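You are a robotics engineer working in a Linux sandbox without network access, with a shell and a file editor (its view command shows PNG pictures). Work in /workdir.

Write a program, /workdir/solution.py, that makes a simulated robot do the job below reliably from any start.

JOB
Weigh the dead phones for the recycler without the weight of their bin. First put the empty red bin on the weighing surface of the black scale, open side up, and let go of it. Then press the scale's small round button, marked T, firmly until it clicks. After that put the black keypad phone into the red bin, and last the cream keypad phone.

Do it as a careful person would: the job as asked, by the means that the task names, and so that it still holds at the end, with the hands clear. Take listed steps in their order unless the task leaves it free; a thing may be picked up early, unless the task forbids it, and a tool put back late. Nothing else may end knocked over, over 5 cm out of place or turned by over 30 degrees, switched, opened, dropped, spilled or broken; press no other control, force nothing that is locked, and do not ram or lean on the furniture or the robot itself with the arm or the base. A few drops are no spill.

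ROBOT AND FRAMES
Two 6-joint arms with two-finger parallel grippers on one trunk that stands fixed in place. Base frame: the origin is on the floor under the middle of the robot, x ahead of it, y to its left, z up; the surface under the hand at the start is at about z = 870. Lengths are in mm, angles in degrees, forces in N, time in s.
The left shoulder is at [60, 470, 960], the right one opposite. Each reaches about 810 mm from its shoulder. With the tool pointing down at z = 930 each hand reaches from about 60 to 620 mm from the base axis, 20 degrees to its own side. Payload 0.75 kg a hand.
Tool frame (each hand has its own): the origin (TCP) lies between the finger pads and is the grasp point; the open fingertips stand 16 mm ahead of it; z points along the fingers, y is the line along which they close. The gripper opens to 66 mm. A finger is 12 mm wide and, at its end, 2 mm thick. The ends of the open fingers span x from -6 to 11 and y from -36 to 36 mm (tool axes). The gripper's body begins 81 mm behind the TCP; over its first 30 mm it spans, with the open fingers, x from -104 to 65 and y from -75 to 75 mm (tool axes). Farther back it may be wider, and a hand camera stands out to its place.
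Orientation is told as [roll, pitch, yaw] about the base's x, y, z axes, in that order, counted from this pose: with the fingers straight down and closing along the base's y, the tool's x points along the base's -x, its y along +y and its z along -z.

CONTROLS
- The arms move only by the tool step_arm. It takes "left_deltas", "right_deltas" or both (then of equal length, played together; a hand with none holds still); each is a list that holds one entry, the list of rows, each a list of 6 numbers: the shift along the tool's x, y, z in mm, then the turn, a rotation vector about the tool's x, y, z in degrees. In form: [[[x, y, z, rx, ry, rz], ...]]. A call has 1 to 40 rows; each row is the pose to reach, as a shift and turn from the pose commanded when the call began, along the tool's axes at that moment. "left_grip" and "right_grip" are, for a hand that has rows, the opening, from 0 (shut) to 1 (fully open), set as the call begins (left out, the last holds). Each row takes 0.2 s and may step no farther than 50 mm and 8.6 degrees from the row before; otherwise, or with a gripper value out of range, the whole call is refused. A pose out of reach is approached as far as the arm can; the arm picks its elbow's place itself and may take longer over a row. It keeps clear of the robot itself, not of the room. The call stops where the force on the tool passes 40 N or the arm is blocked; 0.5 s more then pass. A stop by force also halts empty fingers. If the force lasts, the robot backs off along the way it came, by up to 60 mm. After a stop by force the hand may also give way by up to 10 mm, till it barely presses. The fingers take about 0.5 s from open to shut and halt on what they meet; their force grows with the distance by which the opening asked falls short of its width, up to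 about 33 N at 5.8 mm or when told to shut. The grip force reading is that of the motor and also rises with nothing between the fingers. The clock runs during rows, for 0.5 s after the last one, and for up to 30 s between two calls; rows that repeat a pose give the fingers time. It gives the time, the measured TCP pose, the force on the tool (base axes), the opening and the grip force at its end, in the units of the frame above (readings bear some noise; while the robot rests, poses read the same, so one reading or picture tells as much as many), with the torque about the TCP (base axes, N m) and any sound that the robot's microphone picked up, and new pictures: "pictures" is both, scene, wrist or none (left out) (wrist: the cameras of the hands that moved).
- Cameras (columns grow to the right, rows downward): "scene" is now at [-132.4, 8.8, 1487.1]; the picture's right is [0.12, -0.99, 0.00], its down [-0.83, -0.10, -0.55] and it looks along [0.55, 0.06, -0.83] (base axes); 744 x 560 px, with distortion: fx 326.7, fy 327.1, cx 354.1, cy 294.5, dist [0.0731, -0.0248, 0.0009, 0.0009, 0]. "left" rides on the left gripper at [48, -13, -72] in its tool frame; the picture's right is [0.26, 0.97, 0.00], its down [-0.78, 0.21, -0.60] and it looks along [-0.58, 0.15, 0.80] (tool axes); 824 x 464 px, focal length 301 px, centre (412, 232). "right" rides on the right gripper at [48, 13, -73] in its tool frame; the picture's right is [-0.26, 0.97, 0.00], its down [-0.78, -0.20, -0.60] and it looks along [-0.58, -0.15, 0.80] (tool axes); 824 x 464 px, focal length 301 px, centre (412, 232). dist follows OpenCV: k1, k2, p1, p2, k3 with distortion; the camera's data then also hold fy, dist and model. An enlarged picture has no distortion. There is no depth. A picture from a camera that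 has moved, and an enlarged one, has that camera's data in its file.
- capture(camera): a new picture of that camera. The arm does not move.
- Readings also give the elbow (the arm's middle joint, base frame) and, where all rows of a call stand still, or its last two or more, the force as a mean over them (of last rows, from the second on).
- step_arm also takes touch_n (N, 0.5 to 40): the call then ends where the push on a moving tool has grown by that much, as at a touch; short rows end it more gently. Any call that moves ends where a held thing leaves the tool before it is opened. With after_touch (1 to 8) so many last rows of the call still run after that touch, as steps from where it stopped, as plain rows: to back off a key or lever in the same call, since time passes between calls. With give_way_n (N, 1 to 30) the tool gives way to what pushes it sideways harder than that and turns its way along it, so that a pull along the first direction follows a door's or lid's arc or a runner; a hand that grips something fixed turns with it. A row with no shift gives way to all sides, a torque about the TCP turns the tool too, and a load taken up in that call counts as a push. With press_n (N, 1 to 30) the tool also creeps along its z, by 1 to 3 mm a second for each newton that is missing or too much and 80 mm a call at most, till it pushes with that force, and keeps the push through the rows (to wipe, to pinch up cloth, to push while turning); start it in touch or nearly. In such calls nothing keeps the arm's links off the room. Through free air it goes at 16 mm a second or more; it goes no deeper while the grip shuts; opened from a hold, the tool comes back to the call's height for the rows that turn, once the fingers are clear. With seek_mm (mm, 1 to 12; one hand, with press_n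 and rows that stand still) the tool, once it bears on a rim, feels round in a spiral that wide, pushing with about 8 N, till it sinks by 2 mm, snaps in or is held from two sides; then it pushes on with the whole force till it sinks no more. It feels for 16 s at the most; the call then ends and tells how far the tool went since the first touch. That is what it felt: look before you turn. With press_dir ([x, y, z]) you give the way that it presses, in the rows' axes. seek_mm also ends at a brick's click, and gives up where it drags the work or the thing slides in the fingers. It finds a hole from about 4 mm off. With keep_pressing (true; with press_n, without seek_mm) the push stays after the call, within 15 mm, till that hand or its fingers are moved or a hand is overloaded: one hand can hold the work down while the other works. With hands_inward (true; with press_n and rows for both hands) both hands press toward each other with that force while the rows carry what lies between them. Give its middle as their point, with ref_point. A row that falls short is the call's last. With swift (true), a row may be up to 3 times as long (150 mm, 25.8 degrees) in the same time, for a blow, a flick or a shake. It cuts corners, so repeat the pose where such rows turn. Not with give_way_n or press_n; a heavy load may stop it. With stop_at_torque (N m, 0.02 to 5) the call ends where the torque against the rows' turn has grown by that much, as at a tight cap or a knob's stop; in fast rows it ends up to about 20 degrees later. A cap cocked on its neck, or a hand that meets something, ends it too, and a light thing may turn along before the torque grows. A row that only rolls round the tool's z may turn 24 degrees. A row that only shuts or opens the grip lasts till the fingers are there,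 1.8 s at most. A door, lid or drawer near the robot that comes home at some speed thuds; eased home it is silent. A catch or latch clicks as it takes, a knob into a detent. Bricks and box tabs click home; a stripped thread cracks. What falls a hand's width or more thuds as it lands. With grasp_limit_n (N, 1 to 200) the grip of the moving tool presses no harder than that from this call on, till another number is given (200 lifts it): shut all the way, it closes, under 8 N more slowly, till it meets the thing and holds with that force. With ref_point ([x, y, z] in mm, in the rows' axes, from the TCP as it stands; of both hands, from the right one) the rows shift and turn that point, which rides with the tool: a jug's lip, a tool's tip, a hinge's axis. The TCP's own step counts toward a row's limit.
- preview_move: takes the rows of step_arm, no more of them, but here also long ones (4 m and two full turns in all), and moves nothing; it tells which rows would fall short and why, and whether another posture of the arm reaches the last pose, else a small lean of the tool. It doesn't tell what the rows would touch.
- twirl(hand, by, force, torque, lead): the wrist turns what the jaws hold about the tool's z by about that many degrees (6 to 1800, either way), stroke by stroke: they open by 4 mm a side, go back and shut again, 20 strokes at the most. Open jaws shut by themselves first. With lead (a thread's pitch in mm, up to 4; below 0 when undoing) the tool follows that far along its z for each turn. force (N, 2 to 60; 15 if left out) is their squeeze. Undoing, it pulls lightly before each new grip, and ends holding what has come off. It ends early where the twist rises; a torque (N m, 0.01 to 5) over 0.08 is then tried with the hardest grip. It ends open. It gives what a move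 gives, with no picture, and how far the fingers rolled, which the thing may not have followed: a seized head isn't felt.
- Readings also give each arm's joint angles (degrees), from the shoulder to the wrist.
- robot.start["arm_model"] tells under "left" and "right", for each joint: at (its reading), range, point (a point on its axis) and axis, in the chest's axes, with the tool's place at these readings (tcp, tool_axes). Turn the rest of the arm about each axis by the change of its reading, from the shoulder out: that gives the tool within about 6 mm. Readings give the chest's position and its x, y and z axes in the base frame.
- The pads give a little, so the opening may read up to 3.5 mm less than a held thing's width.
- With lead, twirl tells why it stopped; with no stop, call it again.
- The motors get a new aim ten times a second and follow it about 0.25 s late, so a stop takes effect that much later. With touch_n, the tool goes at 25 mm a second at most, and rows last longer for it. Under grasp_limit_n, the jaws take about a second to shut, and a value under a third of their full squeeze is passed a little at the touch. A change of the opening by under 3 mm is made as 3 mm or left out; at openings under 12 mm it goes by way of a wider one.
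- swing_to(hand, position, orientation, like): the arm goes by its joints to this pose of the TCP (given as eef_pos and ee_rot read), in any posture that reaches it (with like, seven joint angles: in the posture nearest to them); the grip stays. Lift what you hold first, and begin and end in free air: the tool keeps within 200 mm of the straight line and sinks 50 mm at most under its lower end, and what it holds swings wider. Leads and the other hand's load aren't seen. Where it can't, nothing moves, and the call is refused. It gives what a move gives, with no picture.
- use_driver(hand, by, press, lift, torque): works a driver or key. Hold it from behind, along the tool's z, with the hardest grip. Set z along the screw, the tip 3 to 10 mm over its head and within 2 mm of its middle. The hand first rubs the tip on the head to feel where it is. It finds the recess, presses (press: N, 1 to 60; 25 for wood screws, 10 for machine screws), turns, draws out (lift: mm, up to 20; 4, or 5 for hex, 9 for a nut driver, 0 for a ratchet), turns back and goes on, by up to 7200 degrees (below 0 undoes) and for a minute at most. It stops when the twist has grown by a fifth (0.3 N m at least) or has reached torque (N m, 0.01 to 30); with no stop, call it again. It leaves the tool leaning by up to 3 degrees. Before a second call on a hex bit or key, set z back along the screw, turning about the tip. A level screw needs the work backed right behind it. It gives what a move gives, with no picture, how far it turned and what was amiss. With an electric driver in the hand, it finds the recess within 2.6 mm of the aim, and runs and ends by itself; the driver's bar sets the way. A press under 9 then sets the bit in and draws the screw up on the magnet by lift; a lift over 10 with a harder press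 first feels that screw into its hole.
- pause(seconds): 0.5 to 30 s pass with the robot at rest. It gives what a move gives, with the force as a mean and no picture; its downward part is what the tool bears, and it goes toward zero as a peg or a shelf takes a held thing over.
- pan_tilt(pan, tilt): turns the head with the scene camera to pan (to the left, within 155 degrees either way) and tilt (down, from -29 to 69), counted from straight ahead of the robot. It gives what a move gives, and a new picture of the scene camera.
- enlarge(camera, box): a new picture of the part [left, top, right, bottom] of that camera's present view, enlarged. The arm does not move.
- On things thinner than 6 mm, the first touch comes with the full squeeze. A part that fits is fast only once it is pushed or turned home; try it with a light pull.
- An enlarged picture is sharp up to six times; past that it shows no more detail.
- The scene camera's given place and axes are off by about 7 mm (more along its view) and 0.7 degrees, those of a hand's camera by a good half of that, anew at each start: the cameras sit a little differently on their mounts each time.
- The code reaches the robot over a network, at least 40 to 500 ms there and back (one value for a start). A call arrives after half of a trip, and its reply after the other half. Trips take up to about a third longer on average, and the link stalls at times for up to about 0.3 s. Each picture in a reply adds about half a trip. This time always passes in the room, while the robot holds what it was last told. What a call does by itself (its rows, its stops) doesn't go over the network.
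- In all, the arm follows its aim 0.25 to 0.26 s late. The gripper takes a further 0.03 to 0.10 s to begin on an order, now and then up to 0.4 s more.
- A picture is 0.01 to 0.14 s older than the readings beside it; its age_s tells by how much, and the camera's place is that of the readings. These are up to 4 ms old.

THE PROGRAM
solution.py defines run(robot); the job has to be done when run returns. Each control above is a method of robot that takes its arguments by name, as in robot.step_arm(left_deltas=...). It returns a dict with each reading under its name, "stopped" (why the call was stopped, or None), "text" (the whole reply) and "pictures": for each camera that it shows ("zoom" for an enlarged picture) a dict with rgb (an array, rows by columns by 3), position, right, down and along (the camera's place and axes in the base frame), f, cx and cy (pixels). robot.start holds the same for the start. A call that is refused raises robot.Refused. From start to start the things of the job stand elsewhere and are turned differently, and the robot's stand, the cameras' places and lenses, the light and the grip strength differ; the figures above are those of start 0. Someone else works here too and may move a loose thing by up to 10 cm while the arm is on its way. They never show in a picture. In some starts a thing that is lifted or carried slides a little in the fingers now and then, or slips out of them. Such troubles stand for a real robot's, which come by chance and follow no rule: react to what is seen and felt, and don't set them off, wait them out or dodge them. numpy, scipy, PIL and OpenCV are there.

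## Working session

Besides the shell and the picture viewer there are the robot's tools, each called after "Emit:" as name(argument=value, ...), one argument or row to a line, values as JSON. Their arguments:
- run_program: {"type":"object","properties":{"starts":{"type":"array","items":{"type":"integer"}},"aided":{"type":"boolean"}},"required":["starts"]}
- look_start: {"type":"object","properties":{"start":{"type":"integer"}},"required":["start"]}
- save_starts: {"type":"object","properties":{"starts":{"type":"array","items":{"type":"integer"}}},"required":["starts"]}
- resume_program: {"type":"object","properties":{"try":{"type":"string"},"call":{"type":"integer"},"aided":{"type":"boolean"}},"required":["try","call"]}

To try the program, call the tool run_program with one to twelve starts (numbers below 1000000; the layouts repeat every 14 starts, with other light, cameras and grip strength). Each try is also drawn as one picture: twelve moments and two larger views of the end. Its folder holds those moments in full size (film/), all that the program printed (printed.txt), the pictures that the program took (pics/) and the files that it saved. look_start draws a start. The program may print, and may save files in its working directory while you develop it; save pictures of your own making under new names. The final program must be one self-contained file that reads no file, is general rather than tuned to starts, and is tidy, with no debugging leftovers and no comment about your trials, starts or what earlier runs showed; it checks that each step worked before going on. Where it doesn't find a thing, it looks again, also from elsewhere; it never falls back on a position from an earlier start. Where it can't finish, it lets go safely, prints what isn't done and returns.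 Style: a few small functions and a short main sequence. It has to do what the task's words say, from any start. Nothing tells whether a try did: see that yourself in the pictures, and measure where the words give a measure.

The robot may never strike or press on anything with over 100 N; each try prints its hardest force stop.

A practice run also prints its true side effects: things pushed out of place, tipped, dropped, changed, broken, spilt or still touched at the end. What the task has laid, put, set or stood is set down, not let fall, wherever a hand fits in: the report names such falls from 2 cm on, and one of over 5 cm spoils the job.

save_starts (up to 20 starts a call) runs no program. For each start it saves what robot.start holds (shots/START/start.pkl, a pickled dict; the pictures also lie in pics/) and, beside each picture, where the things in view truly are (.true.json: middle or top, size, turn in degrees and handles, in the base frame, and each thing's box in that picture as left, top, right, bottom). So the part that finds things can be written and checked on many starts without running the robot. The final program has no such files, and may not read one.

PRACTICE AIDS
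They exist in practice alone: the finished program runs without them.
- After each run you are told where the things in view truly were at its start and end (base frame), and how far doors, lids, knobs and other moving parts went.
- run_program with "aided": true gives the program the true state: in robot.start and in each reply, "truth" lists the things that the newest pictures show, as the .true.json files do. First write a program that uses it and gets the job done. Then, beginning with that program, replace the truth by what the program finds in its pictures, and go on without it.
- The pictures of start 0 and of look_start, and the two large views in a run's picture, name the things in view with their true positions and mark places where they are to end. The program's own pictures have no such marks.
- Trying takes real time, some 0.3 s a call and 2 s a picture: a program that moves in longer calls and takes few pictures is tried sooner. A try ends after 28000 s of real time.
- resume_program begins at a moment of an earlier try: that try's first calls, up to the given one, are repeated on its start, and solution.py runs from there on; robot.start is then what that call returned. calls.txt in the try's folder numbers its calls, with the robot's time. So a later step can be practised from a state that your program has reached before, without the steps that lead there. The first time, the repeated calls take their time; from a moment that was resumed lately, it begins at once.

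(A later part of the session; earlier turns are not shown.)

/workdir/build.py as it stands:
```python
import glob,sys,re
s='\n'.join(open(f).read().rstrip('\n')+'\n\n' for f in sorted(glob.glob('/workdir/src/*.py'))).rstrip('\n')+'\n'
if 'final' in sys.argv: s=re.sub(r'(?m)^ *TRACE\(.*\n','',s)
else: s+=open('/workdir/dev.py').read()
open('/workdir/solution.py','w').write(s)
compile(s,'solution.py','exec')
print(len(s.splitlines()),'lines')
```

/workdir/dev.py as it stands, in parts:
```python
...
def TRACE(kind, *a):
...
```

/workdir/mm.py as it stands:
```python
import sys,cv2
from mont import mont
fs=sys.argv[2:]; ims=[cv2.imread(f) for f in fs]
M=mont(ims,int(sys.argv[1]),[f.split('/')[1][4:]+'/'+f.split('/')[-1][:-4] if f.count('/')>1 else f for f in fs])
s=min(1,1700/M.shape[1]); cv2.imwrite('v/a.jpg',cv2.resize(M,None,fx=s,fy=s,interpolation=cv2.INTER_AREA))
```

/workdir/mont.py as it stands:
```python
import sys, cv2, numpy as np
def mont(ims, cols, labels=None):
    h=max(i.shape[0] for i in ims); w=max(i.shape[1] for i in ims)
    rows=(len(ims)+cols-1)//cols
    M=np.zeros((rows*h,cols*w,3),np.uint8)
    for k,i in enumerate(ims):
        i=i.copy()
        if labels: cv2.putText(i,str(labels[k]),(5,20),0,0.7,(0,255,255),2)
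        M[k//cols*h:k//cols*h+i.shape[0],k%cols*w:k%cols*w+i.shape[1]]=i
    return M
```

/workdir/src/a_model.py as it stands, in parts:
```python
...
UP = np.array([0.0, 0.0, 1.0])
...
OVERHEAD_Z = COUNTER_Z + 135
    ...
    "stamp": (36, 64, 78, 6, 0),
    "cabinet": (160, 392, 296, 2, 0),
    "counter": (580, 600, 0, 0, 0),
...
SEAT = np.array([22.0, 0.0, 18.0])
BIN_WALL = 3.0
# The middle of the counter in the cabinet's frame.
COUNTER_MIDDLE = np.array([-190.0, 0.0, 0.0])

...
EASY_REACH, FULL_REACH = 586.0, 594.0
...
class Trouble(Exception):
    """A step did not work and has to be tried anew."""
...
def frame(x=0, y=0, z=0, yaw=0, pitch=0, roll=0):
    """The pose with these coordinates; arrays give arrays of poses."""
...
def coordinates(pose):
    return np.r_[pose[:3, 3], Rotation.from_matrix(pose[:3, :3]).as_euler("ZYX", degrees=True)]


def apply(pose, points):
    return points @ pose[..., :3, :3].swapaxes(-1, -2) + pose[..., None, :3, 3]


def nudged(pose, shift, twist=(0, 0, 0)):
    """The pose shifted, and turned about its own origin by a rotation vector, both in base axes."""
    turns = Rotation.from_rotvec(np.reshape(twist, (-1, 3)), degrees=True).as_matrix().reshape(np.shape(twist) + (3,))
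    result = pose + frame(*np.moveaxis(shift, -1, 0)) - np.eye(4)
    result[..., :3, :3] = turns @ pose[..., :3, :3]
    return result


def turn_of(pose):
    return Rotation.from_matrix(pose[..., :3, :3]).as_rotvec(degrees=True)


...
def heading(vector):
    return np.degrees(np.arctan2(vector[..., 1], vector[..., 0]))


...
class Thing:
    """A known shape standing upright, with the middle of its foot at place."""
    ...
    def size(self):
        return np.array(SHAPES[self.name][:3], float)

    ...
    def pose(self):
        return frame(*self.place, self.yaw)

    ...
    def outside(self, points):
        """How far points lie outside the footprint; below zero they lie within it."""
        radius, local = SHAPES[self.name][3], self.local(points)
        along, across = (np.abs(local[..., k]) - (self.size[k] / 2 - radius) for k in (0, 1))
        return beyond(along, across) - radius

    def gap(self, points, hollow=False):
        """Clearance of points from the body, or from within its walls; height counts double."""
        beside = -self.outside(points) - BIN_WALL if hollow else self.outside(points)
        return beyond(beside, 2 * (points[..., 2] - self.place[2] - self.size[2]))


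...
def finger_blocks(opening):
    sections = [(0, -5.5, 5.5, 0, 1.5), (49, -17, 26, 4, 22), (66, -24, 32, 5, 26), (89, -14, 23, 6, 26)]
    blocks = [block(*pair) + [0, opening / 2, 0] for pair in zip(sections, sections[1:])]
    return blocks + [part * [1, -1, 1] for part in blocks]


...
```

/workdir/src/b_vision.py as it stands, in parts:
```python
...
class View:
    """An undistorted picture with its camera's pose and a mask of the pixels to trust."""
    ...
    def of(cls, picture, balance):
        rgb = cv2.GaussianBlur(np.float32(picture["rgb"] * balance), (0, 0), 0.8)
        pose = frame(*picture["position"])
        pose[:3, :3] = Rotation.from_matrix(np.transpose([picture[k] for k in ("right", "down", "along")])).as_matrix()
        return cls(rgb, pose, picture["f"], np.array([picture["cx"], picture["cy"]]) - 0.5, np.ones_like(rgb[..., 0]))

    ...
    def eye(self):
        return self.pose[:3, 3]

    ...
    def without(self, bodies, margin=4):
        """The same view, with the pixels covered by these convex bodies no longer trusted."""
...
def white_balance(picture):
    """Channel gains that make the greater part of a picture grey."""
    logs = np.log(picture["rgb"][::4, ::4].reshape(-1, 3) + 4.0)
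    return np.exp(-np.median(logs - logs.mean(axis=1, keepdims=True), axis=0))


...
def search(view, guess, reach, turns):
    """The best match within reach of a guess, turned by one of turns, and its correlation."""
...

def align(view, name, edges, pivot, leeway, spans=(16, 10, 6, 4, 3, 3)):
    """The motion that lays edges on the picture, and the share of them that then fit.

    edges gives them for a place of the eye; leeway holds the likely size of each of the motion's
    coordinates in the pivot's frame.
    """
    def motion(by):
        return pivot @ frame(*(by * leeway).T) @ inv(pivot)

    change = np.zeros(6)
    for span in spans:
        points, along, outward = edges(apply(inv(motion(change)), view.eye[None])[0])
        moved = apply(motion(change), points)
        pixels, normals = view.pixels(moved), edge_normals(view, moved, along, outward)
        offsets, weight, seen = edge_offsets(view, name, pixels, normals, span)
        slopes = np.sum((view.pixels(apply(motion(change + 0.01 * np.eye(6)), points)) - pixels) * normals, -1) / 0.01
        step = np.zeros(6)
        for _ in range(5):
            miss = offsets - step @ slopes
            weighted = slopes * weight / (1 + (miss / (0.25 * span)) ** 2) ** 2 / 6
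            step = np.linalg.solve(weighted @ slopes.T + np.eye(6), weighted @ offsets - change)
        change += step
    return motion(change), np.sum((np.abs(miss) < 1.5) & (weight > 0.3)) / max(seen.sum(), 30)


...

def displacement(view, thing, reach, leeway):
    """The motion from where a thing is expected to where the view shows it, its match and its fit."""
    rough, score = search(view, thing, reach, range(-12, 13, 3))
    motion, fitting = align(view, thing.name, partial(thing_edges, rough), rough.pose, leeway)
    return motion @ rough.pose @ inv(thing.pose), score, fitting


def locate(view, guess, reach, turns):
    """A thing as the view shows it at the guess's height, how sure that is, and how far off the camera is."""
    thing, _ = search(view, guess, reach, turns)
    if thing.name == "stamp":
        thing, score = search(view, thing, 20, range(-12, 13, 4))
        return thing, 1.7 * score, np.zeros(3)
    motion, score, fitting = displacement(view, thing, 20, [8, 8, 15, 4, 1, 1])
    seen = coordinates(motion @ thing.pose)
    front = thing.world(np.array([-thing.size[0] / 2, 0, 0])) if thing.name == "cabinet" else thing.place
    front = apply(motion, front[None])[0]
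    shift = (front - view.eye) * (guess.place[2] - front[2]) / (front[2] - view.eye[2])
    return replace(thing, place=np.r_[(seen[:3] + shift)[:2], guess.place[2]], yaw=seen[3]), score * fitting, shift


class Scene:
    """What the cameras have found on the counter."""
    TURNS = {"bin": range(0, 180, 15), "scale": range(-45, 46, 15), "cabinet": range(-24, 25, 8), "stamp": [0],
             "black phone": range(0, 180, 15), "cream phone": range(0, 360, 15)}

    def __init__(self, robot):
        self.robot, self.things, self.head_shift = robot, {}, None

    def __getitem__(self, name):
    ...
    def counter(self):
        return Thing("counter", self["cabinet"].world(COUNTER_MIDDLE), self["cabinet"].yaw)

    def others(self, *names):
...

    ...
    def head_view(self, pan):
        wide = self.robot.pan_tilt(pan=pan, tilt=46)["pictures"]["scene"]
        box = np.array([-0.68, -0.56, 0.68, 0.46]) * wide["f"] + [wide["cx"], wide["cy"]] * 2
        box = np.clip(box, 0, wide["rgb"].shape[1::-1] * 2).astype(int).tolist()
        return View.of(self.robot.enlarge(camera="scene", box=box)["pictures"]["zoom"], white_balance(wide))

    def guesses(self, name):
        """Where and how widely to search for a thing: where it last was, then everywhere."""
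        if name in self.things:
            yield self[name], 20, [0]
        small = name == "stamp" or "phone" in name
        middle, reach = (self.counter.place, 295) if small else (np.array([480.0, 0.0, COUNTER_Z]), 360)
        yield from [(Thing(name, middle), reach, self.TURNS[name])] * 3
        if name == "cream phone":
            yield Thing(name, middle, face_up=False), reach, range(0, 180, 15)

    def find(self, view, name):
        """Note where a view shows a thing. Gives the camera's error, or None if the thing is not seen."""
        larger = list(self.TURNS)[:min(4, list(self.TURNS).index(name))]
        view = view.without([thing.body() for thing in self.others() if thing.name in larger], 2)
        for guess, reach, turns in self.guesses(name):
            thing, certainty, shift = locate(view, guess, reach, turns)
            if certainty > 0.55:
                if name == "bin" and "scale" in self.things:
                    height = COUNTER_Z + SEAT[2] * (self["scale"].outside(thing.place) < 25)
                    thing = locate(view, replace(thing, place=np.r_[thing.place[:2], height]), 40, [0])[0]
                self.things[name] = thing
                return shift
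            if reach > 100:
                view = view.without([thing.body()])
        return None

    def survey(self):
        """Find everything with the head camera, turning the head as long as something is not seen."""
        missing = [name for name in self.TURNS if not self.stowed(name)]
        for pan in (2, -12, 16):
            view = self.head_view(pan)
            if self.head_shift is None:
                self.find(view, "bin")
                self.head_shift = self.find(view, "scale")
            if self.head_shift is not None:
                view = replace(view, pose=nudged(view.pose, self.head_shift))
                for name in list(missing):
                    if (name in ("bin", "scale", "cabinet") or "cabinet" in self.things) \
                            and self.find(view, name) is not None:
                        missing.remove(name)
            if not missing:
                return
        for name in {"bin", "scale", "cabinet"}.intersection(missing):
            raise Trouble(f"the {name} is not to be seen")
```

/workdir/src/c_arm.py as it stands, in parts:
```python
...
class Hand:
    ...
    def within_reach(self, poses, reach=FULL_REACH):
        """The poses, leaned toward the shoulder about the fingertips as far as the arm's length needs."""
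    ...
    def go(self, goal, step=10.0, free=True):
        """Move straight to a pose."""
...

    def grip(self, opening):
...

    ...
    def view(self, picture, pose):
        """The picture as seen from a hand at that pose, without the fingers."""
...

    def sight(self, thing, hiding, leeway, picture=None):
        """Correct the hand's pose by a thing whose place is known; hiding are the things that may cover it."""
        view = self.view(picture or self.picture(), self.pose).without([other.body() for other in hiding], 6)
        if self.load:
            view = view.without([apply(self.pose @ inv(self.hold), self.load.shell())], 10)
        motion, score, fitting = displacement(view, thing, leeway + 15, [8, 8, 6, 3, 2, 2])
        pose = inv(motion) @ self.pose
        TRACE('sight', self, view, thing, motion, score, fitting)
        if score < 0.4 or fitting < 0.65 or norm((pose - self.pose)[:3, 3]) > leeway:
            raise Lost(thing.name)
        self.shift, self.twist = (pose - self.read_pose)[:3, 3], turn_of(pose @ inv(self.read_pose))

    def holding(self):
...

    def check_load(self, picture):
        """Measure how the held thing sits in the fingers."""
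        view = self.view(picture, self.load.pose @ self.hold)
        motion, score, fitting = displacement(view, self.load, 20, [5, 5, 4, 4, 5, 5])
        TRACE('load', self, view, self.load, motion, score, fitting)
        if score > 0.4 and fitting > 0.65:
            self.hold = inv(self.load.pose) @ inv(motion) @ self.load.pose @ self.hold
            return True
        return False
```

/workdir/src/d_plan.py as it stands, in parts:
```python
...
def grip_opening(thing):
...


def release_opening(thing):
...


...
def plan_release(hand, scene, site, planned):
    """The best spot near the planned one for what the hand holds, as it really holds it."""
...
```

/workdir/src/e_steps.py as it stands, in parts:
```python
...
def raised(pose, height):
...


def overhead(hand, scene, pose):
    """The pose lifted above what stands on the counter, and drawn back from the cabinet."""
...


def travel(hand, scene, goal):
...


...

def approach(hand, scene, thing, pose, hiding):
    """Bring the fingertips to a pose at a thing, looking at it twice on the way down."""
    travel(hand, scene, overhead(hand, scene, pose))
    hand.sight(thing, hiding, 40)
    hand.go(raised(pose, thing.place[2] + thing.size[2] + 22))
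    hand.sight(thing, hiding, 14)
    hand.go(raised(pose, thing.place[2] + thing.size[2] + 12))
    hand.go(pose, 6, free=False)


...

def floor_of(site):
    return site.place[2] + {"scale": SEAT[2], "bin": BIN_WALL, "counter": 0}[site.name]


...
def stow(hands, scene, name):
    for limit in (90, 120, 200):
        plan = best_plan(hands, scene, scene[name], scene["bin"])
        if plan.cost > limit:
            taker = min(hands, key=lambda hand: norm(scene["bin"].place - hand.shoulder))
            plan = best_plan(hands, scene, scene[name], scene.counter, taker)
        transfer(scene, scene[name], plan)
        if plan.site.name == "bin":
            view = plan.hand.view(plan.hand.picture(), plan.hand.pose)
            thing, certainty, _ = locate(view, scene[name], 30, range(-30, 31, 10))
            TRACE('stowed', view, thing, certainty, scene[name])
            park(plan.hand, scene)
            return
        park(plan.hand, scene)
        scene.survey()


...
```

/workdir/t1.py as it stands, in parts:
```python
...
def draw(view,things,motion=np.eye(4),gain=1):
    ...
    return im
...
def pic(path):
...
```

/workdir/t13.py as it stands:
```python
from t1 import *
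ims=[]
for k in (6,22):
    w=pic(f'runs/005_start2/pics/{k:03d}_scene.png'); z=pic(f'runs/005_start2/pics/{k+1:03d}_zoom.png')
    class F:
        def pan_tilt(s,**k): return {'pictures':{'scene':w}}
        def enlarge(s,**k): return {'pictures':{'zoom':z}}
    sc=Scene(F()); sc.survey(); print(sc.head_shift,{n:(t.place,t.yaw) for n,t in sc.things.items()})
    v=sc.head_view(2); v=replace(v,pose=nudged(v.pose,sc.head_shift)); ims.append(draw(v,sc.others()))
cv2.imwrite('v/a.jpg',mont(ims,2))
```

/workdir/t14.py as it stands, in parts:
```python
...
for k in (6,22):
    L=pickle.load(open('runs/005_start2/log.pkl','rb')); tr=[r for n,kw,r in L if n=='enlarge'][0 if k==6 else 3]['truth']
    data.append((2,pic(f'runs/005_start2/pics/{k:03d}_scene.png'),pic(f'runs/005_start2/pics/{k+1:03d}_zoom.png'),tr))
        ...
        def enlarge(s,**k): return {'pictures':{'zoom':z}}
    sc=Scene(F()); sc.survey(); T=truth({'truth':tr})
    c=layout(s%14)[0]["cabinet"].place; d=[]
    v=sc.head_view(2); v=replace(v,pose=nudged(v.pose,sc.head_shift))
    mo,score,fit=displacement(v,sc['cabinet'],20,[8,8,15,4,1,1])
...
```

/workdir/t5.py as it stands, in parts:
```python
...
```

```bash
cd /workdir; sed -i "s/T=truth({'truth':tr})/T=layout(s%14)[0].things/" t14.py; python t14.py; python -c "
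import json,glob
for f in glob.glob('/workdir/shots/[0-3]/pics/*.true.json'):
  for t in json.load(open(f))['things']:
    if 'cabinet' in t['name']: print(f,t); break" | head -3
```

```text
15 0 shift [-1.8 -0.1  1.9] cab err [ 3.2 -0.8  0. ] fit [-4.9  4.3  4.3 -0.1 -0.2  0.4] 0.84 0.80 [-0.7 -2.3]
16 0 shift [-5.7  0.4  6.6] cab err [0.4 0.5 0. ] fit [-2.1  0.1  1.6  0.   0.1 -0.3] 0.86 0.85 [-11.   -1.2]
18 0 shift [-3.7 -0.2  4.1] cab err [ 2.3 -0.4  0. ] fit [-3.2 -0.1  2.9 -0.  -0.1 -0. ] 0.85 0.84 [-9.6 -0.4]
19 0 shift [-2.2 -0.4  2.5] cab err [5.7 1.8 0. ] fit [-8.  -0.4  7.3 -0.  -0.5  0.1] 0.86 0.86 [3.1 1.6]
21 0 shift [-7.9 -1.9  8.8] cab err [ 0.5 -3.6  0. ] fit [-1.1 -0.1  1.   0.  -0.   0.2] 0.85 0.86 [-5.3  5.6]
22 0 shift [-18.6   0.   22.9] cab err [-0.  -0.4  0. ] fit [-1.6 -0.2  1.6 -0.  -0.1  0.3] 0.81 0.77 [-15.2   8.9]
23 0 shift [ 8.3 -0.6 -9.5] cab err [ 5.8 -1.9  0. ] fit [-9.4  0.5  8.8 -0.  -0.6  0.1] 0.85 0.85 [13.5  7.5]
2 0 shift [  9.7  -0.7 -10.6] cab err [21.2 -9.2  0. ] fit [-25.6  10.2  10.1   0.5  -0.6  -0.3] 0.84 0.85 [21. -5.]
2 0 shift [  9.9  -0.7 -10.7] cab err [7.7 0.5 0. ] fit [-11.5   0.3   9.9   0.1  -0.7  -0.3] 0.81 0.80 [21.1 -4.9]
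/workdir/shots/3/pics/000_scene.true.json {'name': 'top left parts cabinet drawer', 'centre': [713.0, 203.0, 1104.0], 'handles': [[629.0, 203.0, 1121.0]], 'moves': 'slides', 'axis': [-1.0, 0.0, 0.0], 'now': 0.0, 'shut_open': [0.0, 125.0], 'box': [266, 138, 313, 180]}
/workdir/shots/3/pics/000_right.true.json {'name': 'top left parts cabinet drawer', 'centre': [713.0, 203.0, 1104.0], 'handles': [[629.0, 203.0, 1121.0]], 'moves': 'slides', 'axis': [-1.0, 0.0, 0.0], 'now': 0.0, 'shut_open': [0.0, 125.0]}
/workdir/shots/3/pics/000_left.true.json {'name': 'top left parts cabinet drawer', 'centre': [713.0, 203.0, 1104.0], 'handles': [[629.0, 203.0, 1121.0]], 'moves': 'slides', 'axis': [-1.0, 0.0, 0.0], 'now': 0.0, 'shut_open': [0.0, 125.0], 'box': [291, 426, 377, 464]}
```

```bash
cd /workdir; python - <<'EOF'
p='/workdir/src/b_vision.py'; s=open(p).read()
old=s[s.index('def locate('):s.index('class Scene:')]
new='''def locate(view, guess, reach, turns):
    """A thing as the view shows it at the guess's height, how sure that is, and how much higher it seems."""
    thing, _ = search(view, guess, reach, turns)
    if thing.name == "stamp":
        thing, score = search(view, thing, 20, range(-12, 13, 4))
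        return thing, 1.7 * score, 0.0
    motion, score, fitting = displacement(view, thing, 20, [8, 8, 15, 4, 1, 1])
    seen = coordinates(motion @ thing.pose)
    place = view.eye + (seen[:3] - view.eye) * (guess.place[2] - view.eye[2]) / (seen[2] - view.eye[2])
    return replace(thing, place=place, yaw=seen[3]), score * fitting, seen[2] - guess.place[2]


'''
s=s.replace(old,new)
s=s.replace('''"""Note where a view shows a thing. Gives the camera's error, or None if the thing is not seen."""''','''"""Note where a view shows a thing. Gives how much higher it seems, or None if it is not seen."""''')
s=s.replace("thing, certainty, shift = locate(view, guess, reach, turns)","thing, certainty, rise = locate(view, guess, reach, turns)").replace("                return shift\n","                return rise\n")
s=s.replace("self.robot, self.things, self.head_shift = robot, {}, None","self.robot, self.things, self.head_error = robot, {}, None")
s=s.replace('''        return View.of(self.robot.enlarge(camera="scene", box=box)["pictures"]["zoom"], white_balance(wide))
''','''        view = View.of(self.robot.enlarge(camera="scene", box=box)["pictures"]["zoom"], white_balance(wide))
        if self.head_error is None:
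            self.find(view, "bin")
            self.head_error = self.find(view, "scale")
        return replace(view, pose=nudged(view.pose, -(self.head_error or 0) * UP))
''')
old=s[s.index("            view = self.head_view(pan)\n"):s.index("            if not missing:")]
new='''            view = self.head_view(pan)
            missing = [name for name in missing if self.find(view, name) is None]
'''
s=s.replace(old,new)
s=s.replace('''        small = name == "stamp" or "phone" in name
        middle, reach = (self.counter.place, 295) if small else''','''        small = (name == "stamp" or "phone" in name) and "cabinet" in self.things
        middle, reach = (self.counter.place, 310) if small else''')
open(p,'w').write(s)
EOF
sed -i 's/; v=replace(v,pose=nudged(v.pose,sc.head_shift))//; s/sc.head_shift/round(sc.head_error,1)/' t14.py t5.py t13.py; python t14.py; python t5.py; sed -i 's/"cabinet": (160, 392, 296, 2, 0)/"cabinet": (160, 396, 298, 2, 0)/' src/a_model.py; python t14.py
```

```text
15 0 shift -1.9 cab err [ 3.8 -0.7  0. ] fit [-5.8 -0.1  4.3 -0.  -0.1  0.4] 0.84 0.81 [ 1.1 -2.1]
16 0 shift -6.6 cab err [0.5 0.4 0. ] fit [-2.2  0.1  1.6  0.   0.1 -0.3] 0.86 0.85 [-5.3 -1.5]
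18 0 shift -4.1 cab err [ 2.8 -0.4  0. ] fit [-3.7 -0.1  2.9  0.  -0.1 -0. ] 0.85 0.84 [-5.9 -0.2]
19 0 shift -2.5 cab err [7.5 1.9 0. ] fit [-9.7 -0.4  7.3 -0.  -0.5  0.1] 0.85 0.86 [5.3 2. ]
21 0 shift -8.8 cab err [ 0.9 -3.5  0. ] fit [-1.4 -0.2  1.  -0.  -0.   0.2] 0.85 0.86 [2.6 7.5]
22 0 shift -22.9 cab err [ 0.3 -0.4  0. ] fit [-2.  -0.2  1.6 -0.  -0.1  0.3] 0.81 0.77 [3.5 8.9]
23 0 shift 9.5 cab err [ 8.2 -2.   0. ] fit [-11.6   0.5   8.8  -0.   -0.7   0.1] 0.83 0.85 [5.2 8.1]
2 0 shift 10.6 cab err [9.9 0.8 0. ] fit [-14.1   0.6  10.    0.1  -0.6  -0.2] 0.84 0.85 [11.2 -4.3]
2 0 shift 10.7 cab err [10.2  0.4  0. ] fit [-13.8   0.5   9.8  -0.   -0.7  -0.3] 0.82 0.80 [11.2 -4.2]
15 2 4.2 1.2 bin [ 4.6 -3.4] -0.4 | scale [ 1.1 -2.1] -1.0 | cab [262.6 -11.2] -0.2 | stamp [ 3.  -3.5] 3.0 | black [-4.  -3.3] -0.9 | cream [-2.2 -2.4] -1.1
16 2 4.2 1.2 bin [-7.  -1.5] -0.2 | scale [-5.3 -1.5] 0.5 | cab [297.7  31.8] -0.1 | stamp [ 1.  -4.6] 12.0 | black [-5.6 -0.6] -0.1 | cream [-4.5 -2.2] -0.3
18 2 4.2 1.2 bin [-6.9 -0.9] 0.0 | scale [-5.9 -0.1] -0.4 | cab [261.3  -1.3] 0.1 | stamp [ 0.2 -2.9] 5.0 | black [-5.9 -0.6] -0.1 | cream [-5.3 -0.9] 0.3
19 2 4.0 1.1 bin [3.8 0.6] 0.4 | scale [5.3 2. ] 0.2 | cab [266.3 -12.2] 0.0 | stamp [8.4 1.5] 9.0 | black [4.8 1.5] 0.3 | cream [3.3 2.2] 0.3
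21 2 4.0 1.2 bin [3.3 7.2] 0.5 | scale [2.6 7.4] 0.6 | cab [260.2 -33. ] 0.1 | stamp [9.6 6.6] 6.0 | black [0.6 9.4] 1.0 | cream [3.1 7.8] -0.4
22 2 4.1 1.3 bin [1.5 9.4] -0.0 | scale [3.5 8.9] 0.1 | cab [297.   28.1] 0.2 | stamp [6.8 6. ] 11.0 | black [2.8 9.3] 0.2 | cream [4.1 6.7] 0.6
23 2 4.4 1.2 bin [4.6 7.5] -0.1 | scale [5.2 8.1] -0.3 | cab [267.7 -20.7] 0.1 | stamp [6.3 6.8] 8.0 | black [4.8 7. ] -0.9 | cream [3.9 7.5] -0.2
15 0 shift -1.9 cab err [2.1 0.9 0. ] fit [-2.1  0.3  1.6  0.1  0.4  0.4] 0.81 0.94 [ 1.1 -2.1]
16 0 shift -6.6 cab err [-1.  -1.7  0. ] fit [ 1.7 -0.1 -1.1 -0.   0.4 -0.3] 0.81 0.99 [-5.3 -1.5]
18 0 shift -4.1 cab err [1.4 2.5 0. ] fit [ 0.2 -0.7  0.1 -0.2  0.1  0. ] 0.81 0.98 [-5.9 -0.2]
19 0 shift -2.5 cab err [ 5.8 -0.2  0. ] fit [-6.   0.2  4.5  0.1  0.2  0.2] 0.88 0.99 [5.3 2. ]
21 0 shift -8.8 cab err [-0.4 -1.   0. ] fit [ 2.5  0.2 -1.8 -0.   0.3  0.4] 0.81 1.00 [2.6 7.5]
22 0 shift -22.9 cab err [-0.8  1.6  0. ] fit [ 2.4 -0.1 -1.6 -0.1 -0.1  0.4] 0.78 0.91 [3.5 8.9]
23 0 shift 9.5 cab err [ 6.4 -0.2  0. ] fit [-8.3  1.   6.   0.2  0.1  0. ] 0.87 0.99 [5.2 8.1]
2 0 shift 10.6 cab err [ 8.4 -1.2  0. ] fit [-10.2   0.4   7.2   0.   -0.   -0.3] 0.86 0.99 [11.2 -4.3]
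2 0 shift 10.7 cab err [ 8.3 -1.4  0. ] fit [-9.9  0.4  7.1  0.  -0.1 -0.3] 0.85 0.93 [11.2 -4.2]
```

```bash
cd /workdir; cat >> t1.py <<'EOF'
def wristlog(run):
    """yield (kind, rec, picture) for sight/load records"""
    L=pickle.load(open(f'{run}/log.pkl','rb')); files=sorted(f for f in glob.glob(f'{run}/pics/*.png') if ('left' in f or 'right' in f) and '/000_' not in f)
    k=-1; tr=None
    for name,kw,r in L:
        if name=='capture': k+=1; tr=r.get('truth')
        if name in('sight','load'): yield name,dict(kw,truth=tr),pic(files[k])
def mkview(rec,p,pose):
    v=replace(View.of(p,rec['balance']),pose=pose@rec['mount'])
    return v.without([apply(pose,part) for part in finger_blocks(rec['opening'])],6)
EOF
cat > t15.py <<'EOF'
from t1 import *
ims=[]
for kind,rec,p in list(wristlog('runs/005_start2'))[:4]:
    v=mkview(rec,p,rec['pose']); t=Thing(*rec['thing'])
    mo,s,f=displacement(v,t,55,[8,8,6,3,2,2]); print(rec['n'],coordinates(inv(t.pose)@mo@t.pose),f'{s:.2f} {f:.2f}', (inv(mo)@rec['pose']-rec['read'])[:3,3],turn_of(inv(mo)@rec['pose']@inv(rec['read'])))
    v=replace(v,pose=inv(mo)@v.pose); ims.append(draw(v,[t],gain=1.2))
cv2.imwrite('v/a.jpg',mont(ims,2))
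EOF
python t15.py
```

```text
13 [-15.4   9.3  -1.6   9.1   0.5   0.1] 0.74 0.20 [ 7.4 11.3  1.1] [ 0.3 -0.3 -9.1]
15 [-4.2  5.3  0.4  8.6 -0.5  0.1] 0.78 0.62 [-4.7 13.9  0.6] [  0.1  -3.1 -13.2]
26 [-15.8  38.8  -1.5   7.1   0.8   0.4] 0.76 0.54 [26.5 -3.7  1.1] [  1.2  -4.1 -11.8]
37 [-14.1  36.6  -2.    6.5   0.5   0.4] 0.76 0.54 [25.2 -3.2  1.9] [  0.9  -3.9 -11.1]
```

View /workdir/v/a.jpg

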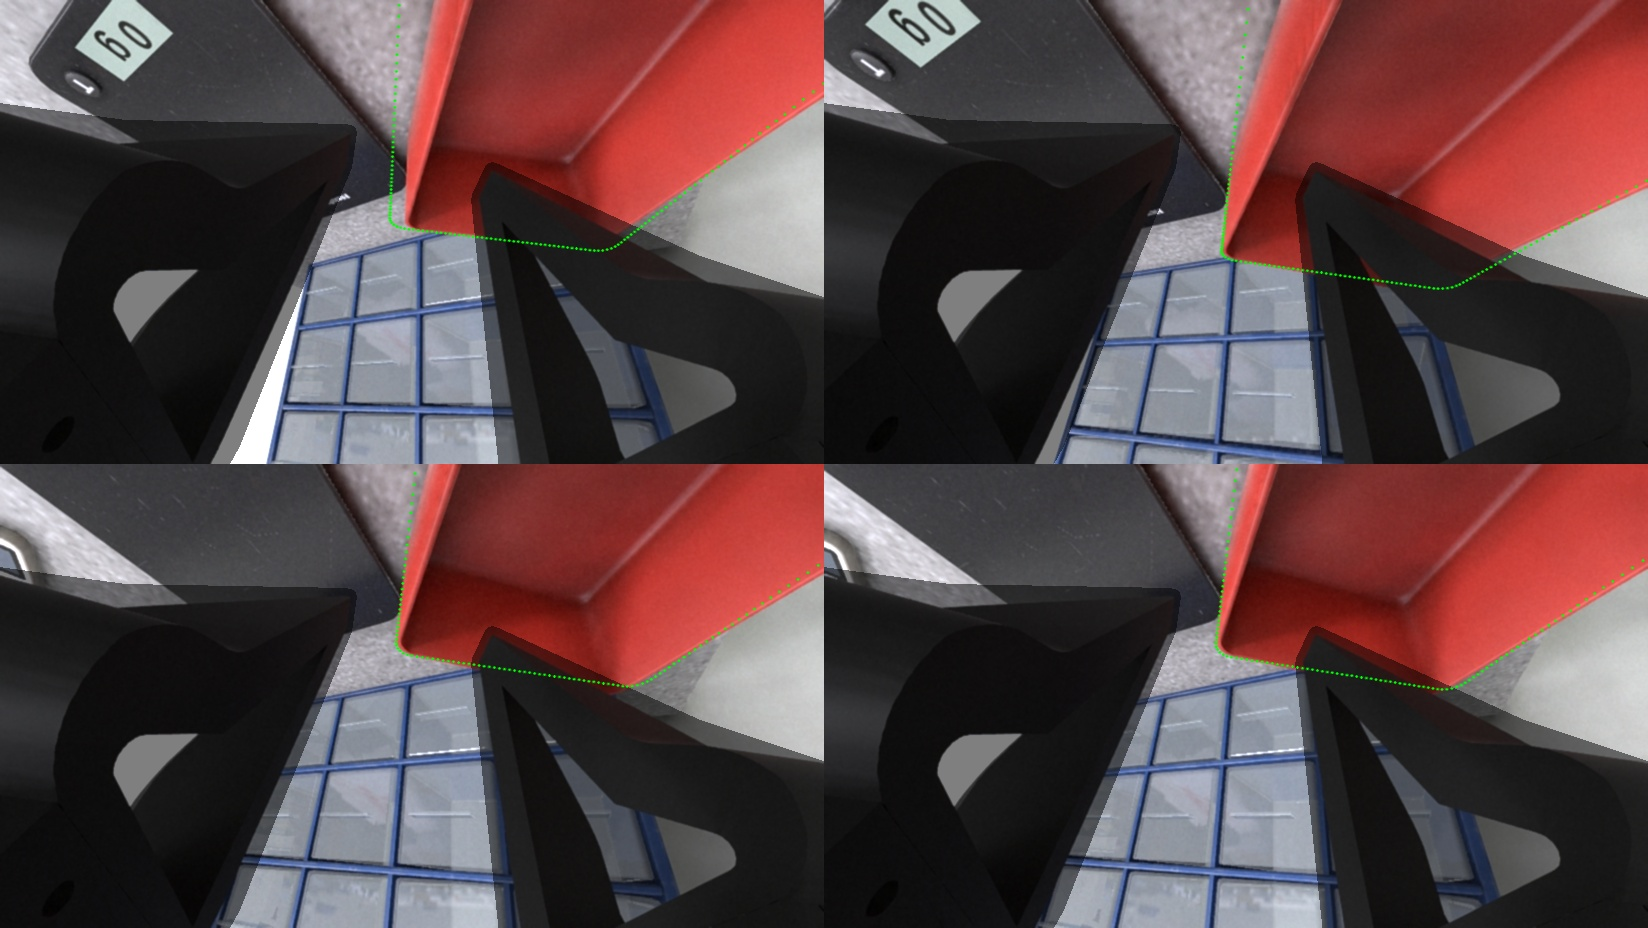

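```bash
cd /workdir; python - <<'EOF'
p='/workdir/src/b_vision.py'; s=open(p).read()
old=s[s.index('def displacement('):s.index('def locate(')]
new='''def displacement(view, thing, reach, leeway, pivot):
    """The motion from where a thing is expected to where the view shows it, its match and its fit."""
    rough, score = search(view, thing, reach, range(-9, 10, 3))
    results = []
    for start in (thing, rough):
        offset = start.pose @ inv(thing.pose)
        motion, fitting = align(view, thing.name, partial(thing_edges, start), offset @ pivot, leeway)
        results.append((motion @ offset, score, fitting))
    return results[1] if results[1][2] > results[0][2] + 0.02 else results[0]


'''
s=s.replace(old,new).replace("displacement(view, thing, 20, [8, 8, 15, 4, 1, 1])","displacement(view, thing, 20, [8, 8, 15, 4, 1, 1], thing.pose)")
s=s.replace("spans=(16, 10, 6, 4, 3, 3)","spans=(20, 14, 10, 6, 4, 3, 3)")
s=s.replace('''    def survey(self):''','''    def confirm(self, thing):
        """Make sure that the head camera does not show the thing anywhere else."""
        seen, certainty, _ = locate(self.head_view(2), thing, 120, range(-15, 16, 15))
        TRACE('confirm', thing.name, seen.place - thing.place, certainty)
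        if certainty > 0.55 and norm(seen.place - thing.place) > 10:
            raise Trouble(f"the {thing.name} has been moved")

    def survey(self):''')
open(p,'w').write(s)

p='/workdir/src/c_arm.py'; s=open(p).read()
s=s.replace("displacement(view, thing, leeway + 15, [8, 8, 6, 3, 2, 2])","displacement(view, thing, leeway + 15, np.array([8, 8, 6, 3, 2.5, 2.5]) * (leeway / 40) ** 0.5, frame(*self.pose[:3, 3]))")
s=s.replace("displacement(view, self.load, 20, [5, 5, 4, 4, 5, 5])","displacement(view, self.load, 20, [5, 3, 4, 3, 5, 3], self.load.pose @ self.hold)")
s=s.replace("if score < 0.4 or fitting < 0.65 or","if score < 0.4 or fitting < 0.55 or")
open(p,'w').write(s)

p='/workdir/src/e_steps.py'; s=open(p).read()
old=s[s.index('def approach('):s.index('def floor_of(')]
new='''def look_at(hand, scene, thing, pose):
    """A picture of a thing from some way back along the fingers, with the hand turned as in pose."""
    lookout = nudged(pose, thing.place + thing.size[2] * UP - pose[:3, 3]) @ frame(-thing.size[0] / 5, 0, 135)
    travel(hand, scene, overhead(hand, scene, lookout))
    return hand.picture()


def approach(hand, scene, thing, pose, hiding):
    """Bring the fingertips to a pose at a thing, looking at it from afar and again from close by."""
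    picture = look_at(hand, scene, thing, pose)
    scene.confirm(scene.things.get(thing.name, scene["scale"]))
    hand.sight(thing, hiding, 40, picture)
    hand.go(overhead(hand, scene, pose))
    hand.go(raised(pose, thing.place[2] + thing.size[2] + 22))
    hand.sight(thing, hiding, 14, hand.picture())
    hand.go(raised(pose, thing.place[2] + thing.size[2] + 12))
    hand.go(pose, 6, free=False)


def pick(hand, scene, thing, hold):
    hand.grip(grip_opening(thing))
    approach(hand, scene, thing, thing.pose @ hold, [] if thing.name == "bin" else scene.others(thing.name, "cabinet"))
    hand.grip(0)
    hand.load, hand.hold = thing, inv(thing.pose) @ hand.pose
    hand.go(nudged(hand.pose, 30 * UP), 5)
    hand.check_load(hand.picture())
    if not hand.holding():
        raise Trouble(f"the {thing.name} does not sit well in the fingers")
    hand.go(overhead(hand, scene, hand.pose))


def set_down(hand, scene, site, planned):
    """Carry the load to a site, lower it near the planned spot and let go."""
    if site.name == "bin":
        picture = look_at(hand, scene, site, planned @ hand.hold)
        hand.check_load(picture)
        hand.sight(site, [], 40, picture)
    spot = plan_release(hand, scene, site, planned)
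    travel(hand, scene, overhead(hand, scene, spot @ hand.hold))
    picture = hand.picture()
    hand.check_load(picture)
    if site.name == "bin":
        hand.sight(site, [], 14, picture)
    hand.go(hand.within_reach(raised(spot @ hand.hold, OVERHEAD_Z - 15), EASY_REACH))
    hand.go(nudged(spot @ hand.hold, -2 * UP), 6, free=False)
    hand.grip(release_opening(hand.load))
    scene.things[hand.load.name] = replace(hand.load, place=np.r_[spot[:2, 3], floor_of(site)], yaw=heading(spot[:, 0]))
    hand.load = None
    hand.go(overhead(hand, scene, hand.pose), 6)


'''
s=s.replace(old,new)
s=s.replace("view = plan.hand.view(plan.hand.picture(), plan.hand.pose)","view = plan.hand.view(look_at(plan.hand, scene, scene[name], plan.hand.pose), plan.hand.pose)")
open(p,'w').write(s)
p='/workdir/src/a_model.py'; s=open(p).read()
s=s.replace('"cabinet": (160, 396, 298, 2, 0)','"cabinet": (160, 396, 298, 2, 0)')
s=s.replace('''        beside = -self.outside(points) - BIN_WALL if hollow else self.outside(points)
''','''        beside = -self.outside(points) - BIN_WALL if hollow else self.outside(points)
        beside -= DRAWER_HANDLES * (self.name == "cabinet")
''').replace("BIN_WALL = 3.0\n","BIN_WALL = 3.0\nDRAWER_HANDLES = 10.0\n")
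open(p,'w').write(s)
EOF
python build.py
```

```text
1064 lines
```

Emit:
run_program(
  starts=[2],
  aided=true,
)

```text
start 2: the program ran to its end; ended at 137 s after 70 calls; force stops 0; side effects: none; picture: runs/006_start2/film.png
truly, at the start (base frame, mm): scrap bin middle [432.0, 202.0, 915.0], turned -36.0 degrees; parts scale pan top [456.0, -31.0, 888.0], turned -88.0 degrees; parts scale tare button middle [354.0, -90.0, 889.0], slid to -0.0 (shut 0.0, open 2.0); black keypad phone middle [559.0, -184.0, 877.0], turned 34.0 degrees; cream keypad phone middle [401.0, -240.0, 876.0], turned 29.0 degrees; rubber stamp middle [287.0, -258.0, 909.0], turned 94.0 degrees; parts scale middle [438.0, -31.0, 879.0], turned -88.0 degrees
truly, at the end (base frame, mm): scrap bin middle [456.0, -36.0, 933.0], turned -87.0 degrees; parts scale tare button middle [354.0, -90.0, 889.0], slid to -0.0 (shut 0.0, open 2.0); cream keypad phone middle [401.0, -240.0, 876.0], turned 29.0 degrees; parts scale middle [438.0, -31.0, 879.0], turned -88.0 degrees; rubber stamp middle [287.0, -258.0, 909.0], turned 94.0 degrees; top stock chest drawer middle [484.0, 1.0, 744.0], slid to 0.0 (shut 0.0, open 445.0); middle third parts cabinet drawer middle [732.0, -38.0, 1007.0], slid to 0.0 (shut 0.0, open 125.0); top third parts cabinet drawer middle [732.0, -38.0, 1104.0], slid to 0.0 (shut 0.0, open 125.0); middle right parts cabinet drawer middle [736.0, -135.0, 1007.0], slid to 0.0 (shut 0.0, open 125.0); middle second parts cabinet drawer middle [728.0, 59.0, 1007.0], slid to 0.0 (shut 0.0, open 125.0); bottom third parts cabinet drawer middle [732.0, -38.0, 910.0], slid to 0.0 (shut 0.0, open 125.0); top right parts cabinet drawer middle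 [736.0, -135.0, 1104.0], slid to 0.0 (shut 0.0, open 125.0); top second parts cabinet drawer middle [728.0, 59.0, 1104.0], slid to 0.0 (shut 0.0, open 125.0)
truly, parts that move: parts scale tare button slides from 0 (shut) to 2 (open) mm: -0 at the start, -0 to -0 on the way, -0 at the end; top left parts cabinet drawer slides from 0 (shut) to 125 (open) mm: 0 at the start, 0 to 0 on the way, 0 at the end; middle left parts cabinet drawer slides from 0 (shut) to 125 (open) mm: 0 at the start, 0 to 0 on the way, 0 at the end; top second parts cabinet drawer slides from 0 (shut) to 125 (open) mm: 0 at the start, 0 to 0 on the way, 0 at the end; bottom left parts cabinet drawer slides from 0 (shut) to 125 (open) mm: 0 at the start, 0 to 0 on the way, 0 at the end; middle second parts cabinet drawer slides from 0 (shut) to 125 (open) mm: 0 at the start, 0 to 0 on the way, 0 at the end; bottom second parts cabinet drawer slides from 0 (shut) to 125 (open) mm: 0 at the start, 0 to 0 on the way, 0 at the end; top stock chest drawer slides from 0 (shut) to 445 (open) mm: 0 at the start, 0 to 0 on the way, 0 at the end
Trying again: Lost display
Trying again: Lost display
Trying again: Lost display
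Trying again: Lost display
Not done: press the tare button; put the black phone in the bin; put the cream phone in the bin
```

```bash
cd /workdir; R=runs/006_start2; cat $R/log.txt | cut -c1-200 | head -62; python mm.py 2 $(ls $R/o*.jpg | head -6)
```

```text
1 l 19 t 4.5 [255.5, 440.7, 1084.0] F [9.4, -3.5, 8.8] o 65.9 
1    miss [-3.6  0.3  2.9] [-1.3 -1.4 -0.1]
3 r 17 t 9.1 [256.2, -440.8, 1082.6] F [10.3, 3.2, 8.5] o 65.9 
3    miss [-3.  -0.4  1.5] [ 1.3 -1.1 -0.1]
10 SURVEY {'bin': (443, 198, 870, 54), 'scale': (450, -35, 870, 2), 'cabin': (754, 6, 870, 2), 'black': (573, -190, 870, 123), 'cream': (411, -245, 870, 119)}
10 PLAN bin left 8 hold [-72.   -0.   50.  -90.  -18.6   0. ] scale [22.  0. 18. -0.  0.  0.]
11 l 3 t 25.1 [255.3, 440.9, 1084.2] F [8.2, -2.2, 7.8] o 44.0 
11 route [[0.  0.  0.  0.3 0.  0.  0.  0.7]] 2.725190876295974e-20 [0. 0.]
12 l 14 t 28.6 [384.0, 239.0, 1094.4] F [-10.9, 9.3, -7.4] o 44.0 
12    miss [-0.3 -1.7 -0.6] [0.  0.2 0.1]
15 confirm bin [-0.1  0.1  0. ] 0.8664111247104881
15 sight left bin moved [-15.   20.2  -3.    4.1   3.8   2.5] score 0.86 fit 1.00 prior [0. 0. 0.] [0. 0. 0.]
16 l 14 t 34.1 [387.1, 141.7, 1019.2] F [-10.7, 11.1, -4.7] o 44.0 
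16    miss [-1.1 -2.8 -1.1] [ 0.  -0.3 -0.1]
17 l 4 t 35.5 [386.4, 143.1, 996.6] F [2.6, -2.8, 6.9] o 44.0 
17    miss [-1.9 -1.4 -0.7] [ 0.3  0.1 -0. ]
18 sight left bin moved [ 1.   4.2  2.1  0.8 -0.6  0.3] score 0.80 fit 0.93 prior [12.4 -3.6  1.3] [ 1.8 -4.2 -4. ]
19 l 2 t 37.1 [387.8, 147.5, 989.1] F [3.4, -2.2, 6.9] o 44.0 
19    miss [1.6 1.9 0.5] [ 0.3 -0.   0.1]
20 l 10 t 39.7 [385.0, 143.9, 935.9] F [3.4, -3.1, 6.7] o 44.0 
20    miss [-1.2 -1.8 -0.7] [-0.1  0.  -0.2]
21 l 3 t 41.1 [384.6, 143.4, 935.6] F [-0.1, -1.0, 5.9] o 2.2 
22 l 8 t 43.4 [383.2, 141.6, 959.1] F [-1.8, 1.8, -11.7] o 2.2 
22    miss [-1.7 -1.7 -6.5] [ 0.5  1.  -0. ]
23 load left bin moved [-5.4 -0.9 -0.8 -0.1  1.4 -0.6] score 0.26 fit 0.73 prior [14.4 -4.9  0. ] [ 1.  -4.2 -4.9]
24 l 8 t 46.0 [382.4, 141.8, 1021.1] F [-1.1, 0.9, -12.7] o 2.2 
24    miss [-0.8  0.2 -0.4] [ 0. -0. -0.]
24 release [  0.1   0.3 -88.1  -9.9  13.2] 0.6280813542212221
24 route [[0.  0.  0.  0.3 0.  0.  0.  0.7]] 1.6255899543049034e-07 [0. 0.]
25 l 15 t 49.7 [384.3, -29.3, 1021.3] F [-20.5, 26.7, -14.3] o 2.2 
25    miss [ 1.6  1.3 -0.2] [ 0.5 -0.2  0.3]
26 load left bin moved [-5.7 -0.6 -1.  -0.1  1.6 -0.4] score 0.23 fit 0.73 prior [14.4 -4.9  0. ] [ 1.  -4.2 -4.9]
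27 l 3 t 51.3 [382.4, -32.0, 1006.4] F [5.4, -6.2, 6.8] o 2.2 
27    miss [-0.6 -1.3 -0.1] [-0.3 -0.2 -0.2]
28 l 11 t 54.1 [383.5, -32.0, 957.3] F [3.4, -3.4, 9.9] o 2.2 
28    miss [ 0.1 -0.8  5.8] [-0.5 -0.2  0.2]
29 l 3 t 55.5 [384.5, -31.7, 953.8] F [-1.2, 0.7, 2.9] o 36.3 
30 l 13 t 58.8 [386.3, -29.1, 1017.6] F [-1.2, 2.3, -8.5] o 36.3 
30    miss [ 2.4  1.9 -3.9] [0.8 0.2 0.3]
31 l 2 t 59.8 [386.7, -29.9, 1021.1] F [21.5, -26.3, 8.4] o 36.3 
31    miss [ 0.5 -0.9 -0.3] [-0.1 -0.   0.3]
31 route [[0.  0.  0.  0.3 0.  0.  0.  0.7]] 0.0014496319909596156 [0. 0.]
32 l 27 t 65.9 [241.2, 447.3, 1081.7] F [10.3, -1.7, 6.4] o 36.3 
32    miss [-4.5  1.3  1. ] [-1.4 -1.8 -0.6]
36 SURVEY {'bin': (467, -40, 888, 3), 'scale': (448, -35, 870, 2), 'cabin': (754, 5, 870, 2), 'black': (574, -191, 870, 124), 'cream': (411, -245, 870, 119), 'stamp': (316, -259, 870, 12)}
36 seat [-3.7 -5.8 -0. ] 0.791081903196658
38 SURVEY {'bin': (467, -40, 888, 3), 'scale': (449, -35, 870, 2), 'cabin': (754, 5, 870, 2), 'black': (574, -191, 870, 124), 'cream': (411, -245, 870, 119), 'stamp': (301, -263, 870, 20)}
39 r 3 t 75.5 [255.7, -440.9, 1082.9] F [7.6, 1.5, 5.7] o 0.0 
39 route [[0.  0.  0.  0.3 0.  0.  0.  0.7]] 5.645636548737682e-09 [0. 0.]
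40 r 23 t 80.7 [300.8, -42.7, 1027.2] F [-6.2, -17.8, -6.4] o 0.0 
40    miss [-4.   3.2 -0.1] [-0.5 -0.6 -0. ]
43 confirm scale [ 80.7 -81.5   0. ] 0.10403560276804023
43 sight right display moved [-6.6 28.5  1.4  0.3 -0.1 -0.2] score 0.73 fit 0.46 prior [0. 0. 0.] [0. 0. 0.]
44 r 2 t 83.7 [299.4, -41.8, 1028.3] F [-6.0, -18.8, -7.9] o 0.0 
44    miss [-1.4  1.   1.1] [ 0.2 -0.1  0.1]
44 route [[0.  0.  0.  0.3 0.  0.  0.  0.7]] 1.7619202956789308e-09 [0. 0.]
45 r 23 t 88.9 [258.9, -440.6, 1079.8] F [2.1, 1.9, -8.9] o 0.0 
45    miss [-0.6 -0.4 -1.2] [ 0.7 -0.1  0. ]
47 SURVEY {'bin': (467, -40, 888, 3), 'scale': (449, -35, 870, 2), 'cabin': (754, 5, 870, 2), 'black': (574, -191, 870, 124), 'cream': (411, -245, 870, 119), 'stamp': (301, -263, 870, 20)}
48 r 3 t 93.9 [258.9, -440.7, 1079.8] F [2.6, 1.3, -7.4] o 0.0 
48 route [[0.  0.  0.  0.3 0.  0.  0.  0.7]] 5.603127440538938e-09 [0. 0.]
49 r 23 t 99.2 [300.6, -44.7, 1027.3] F [-5.9, -19.0, -6.5] o 0.0 
```

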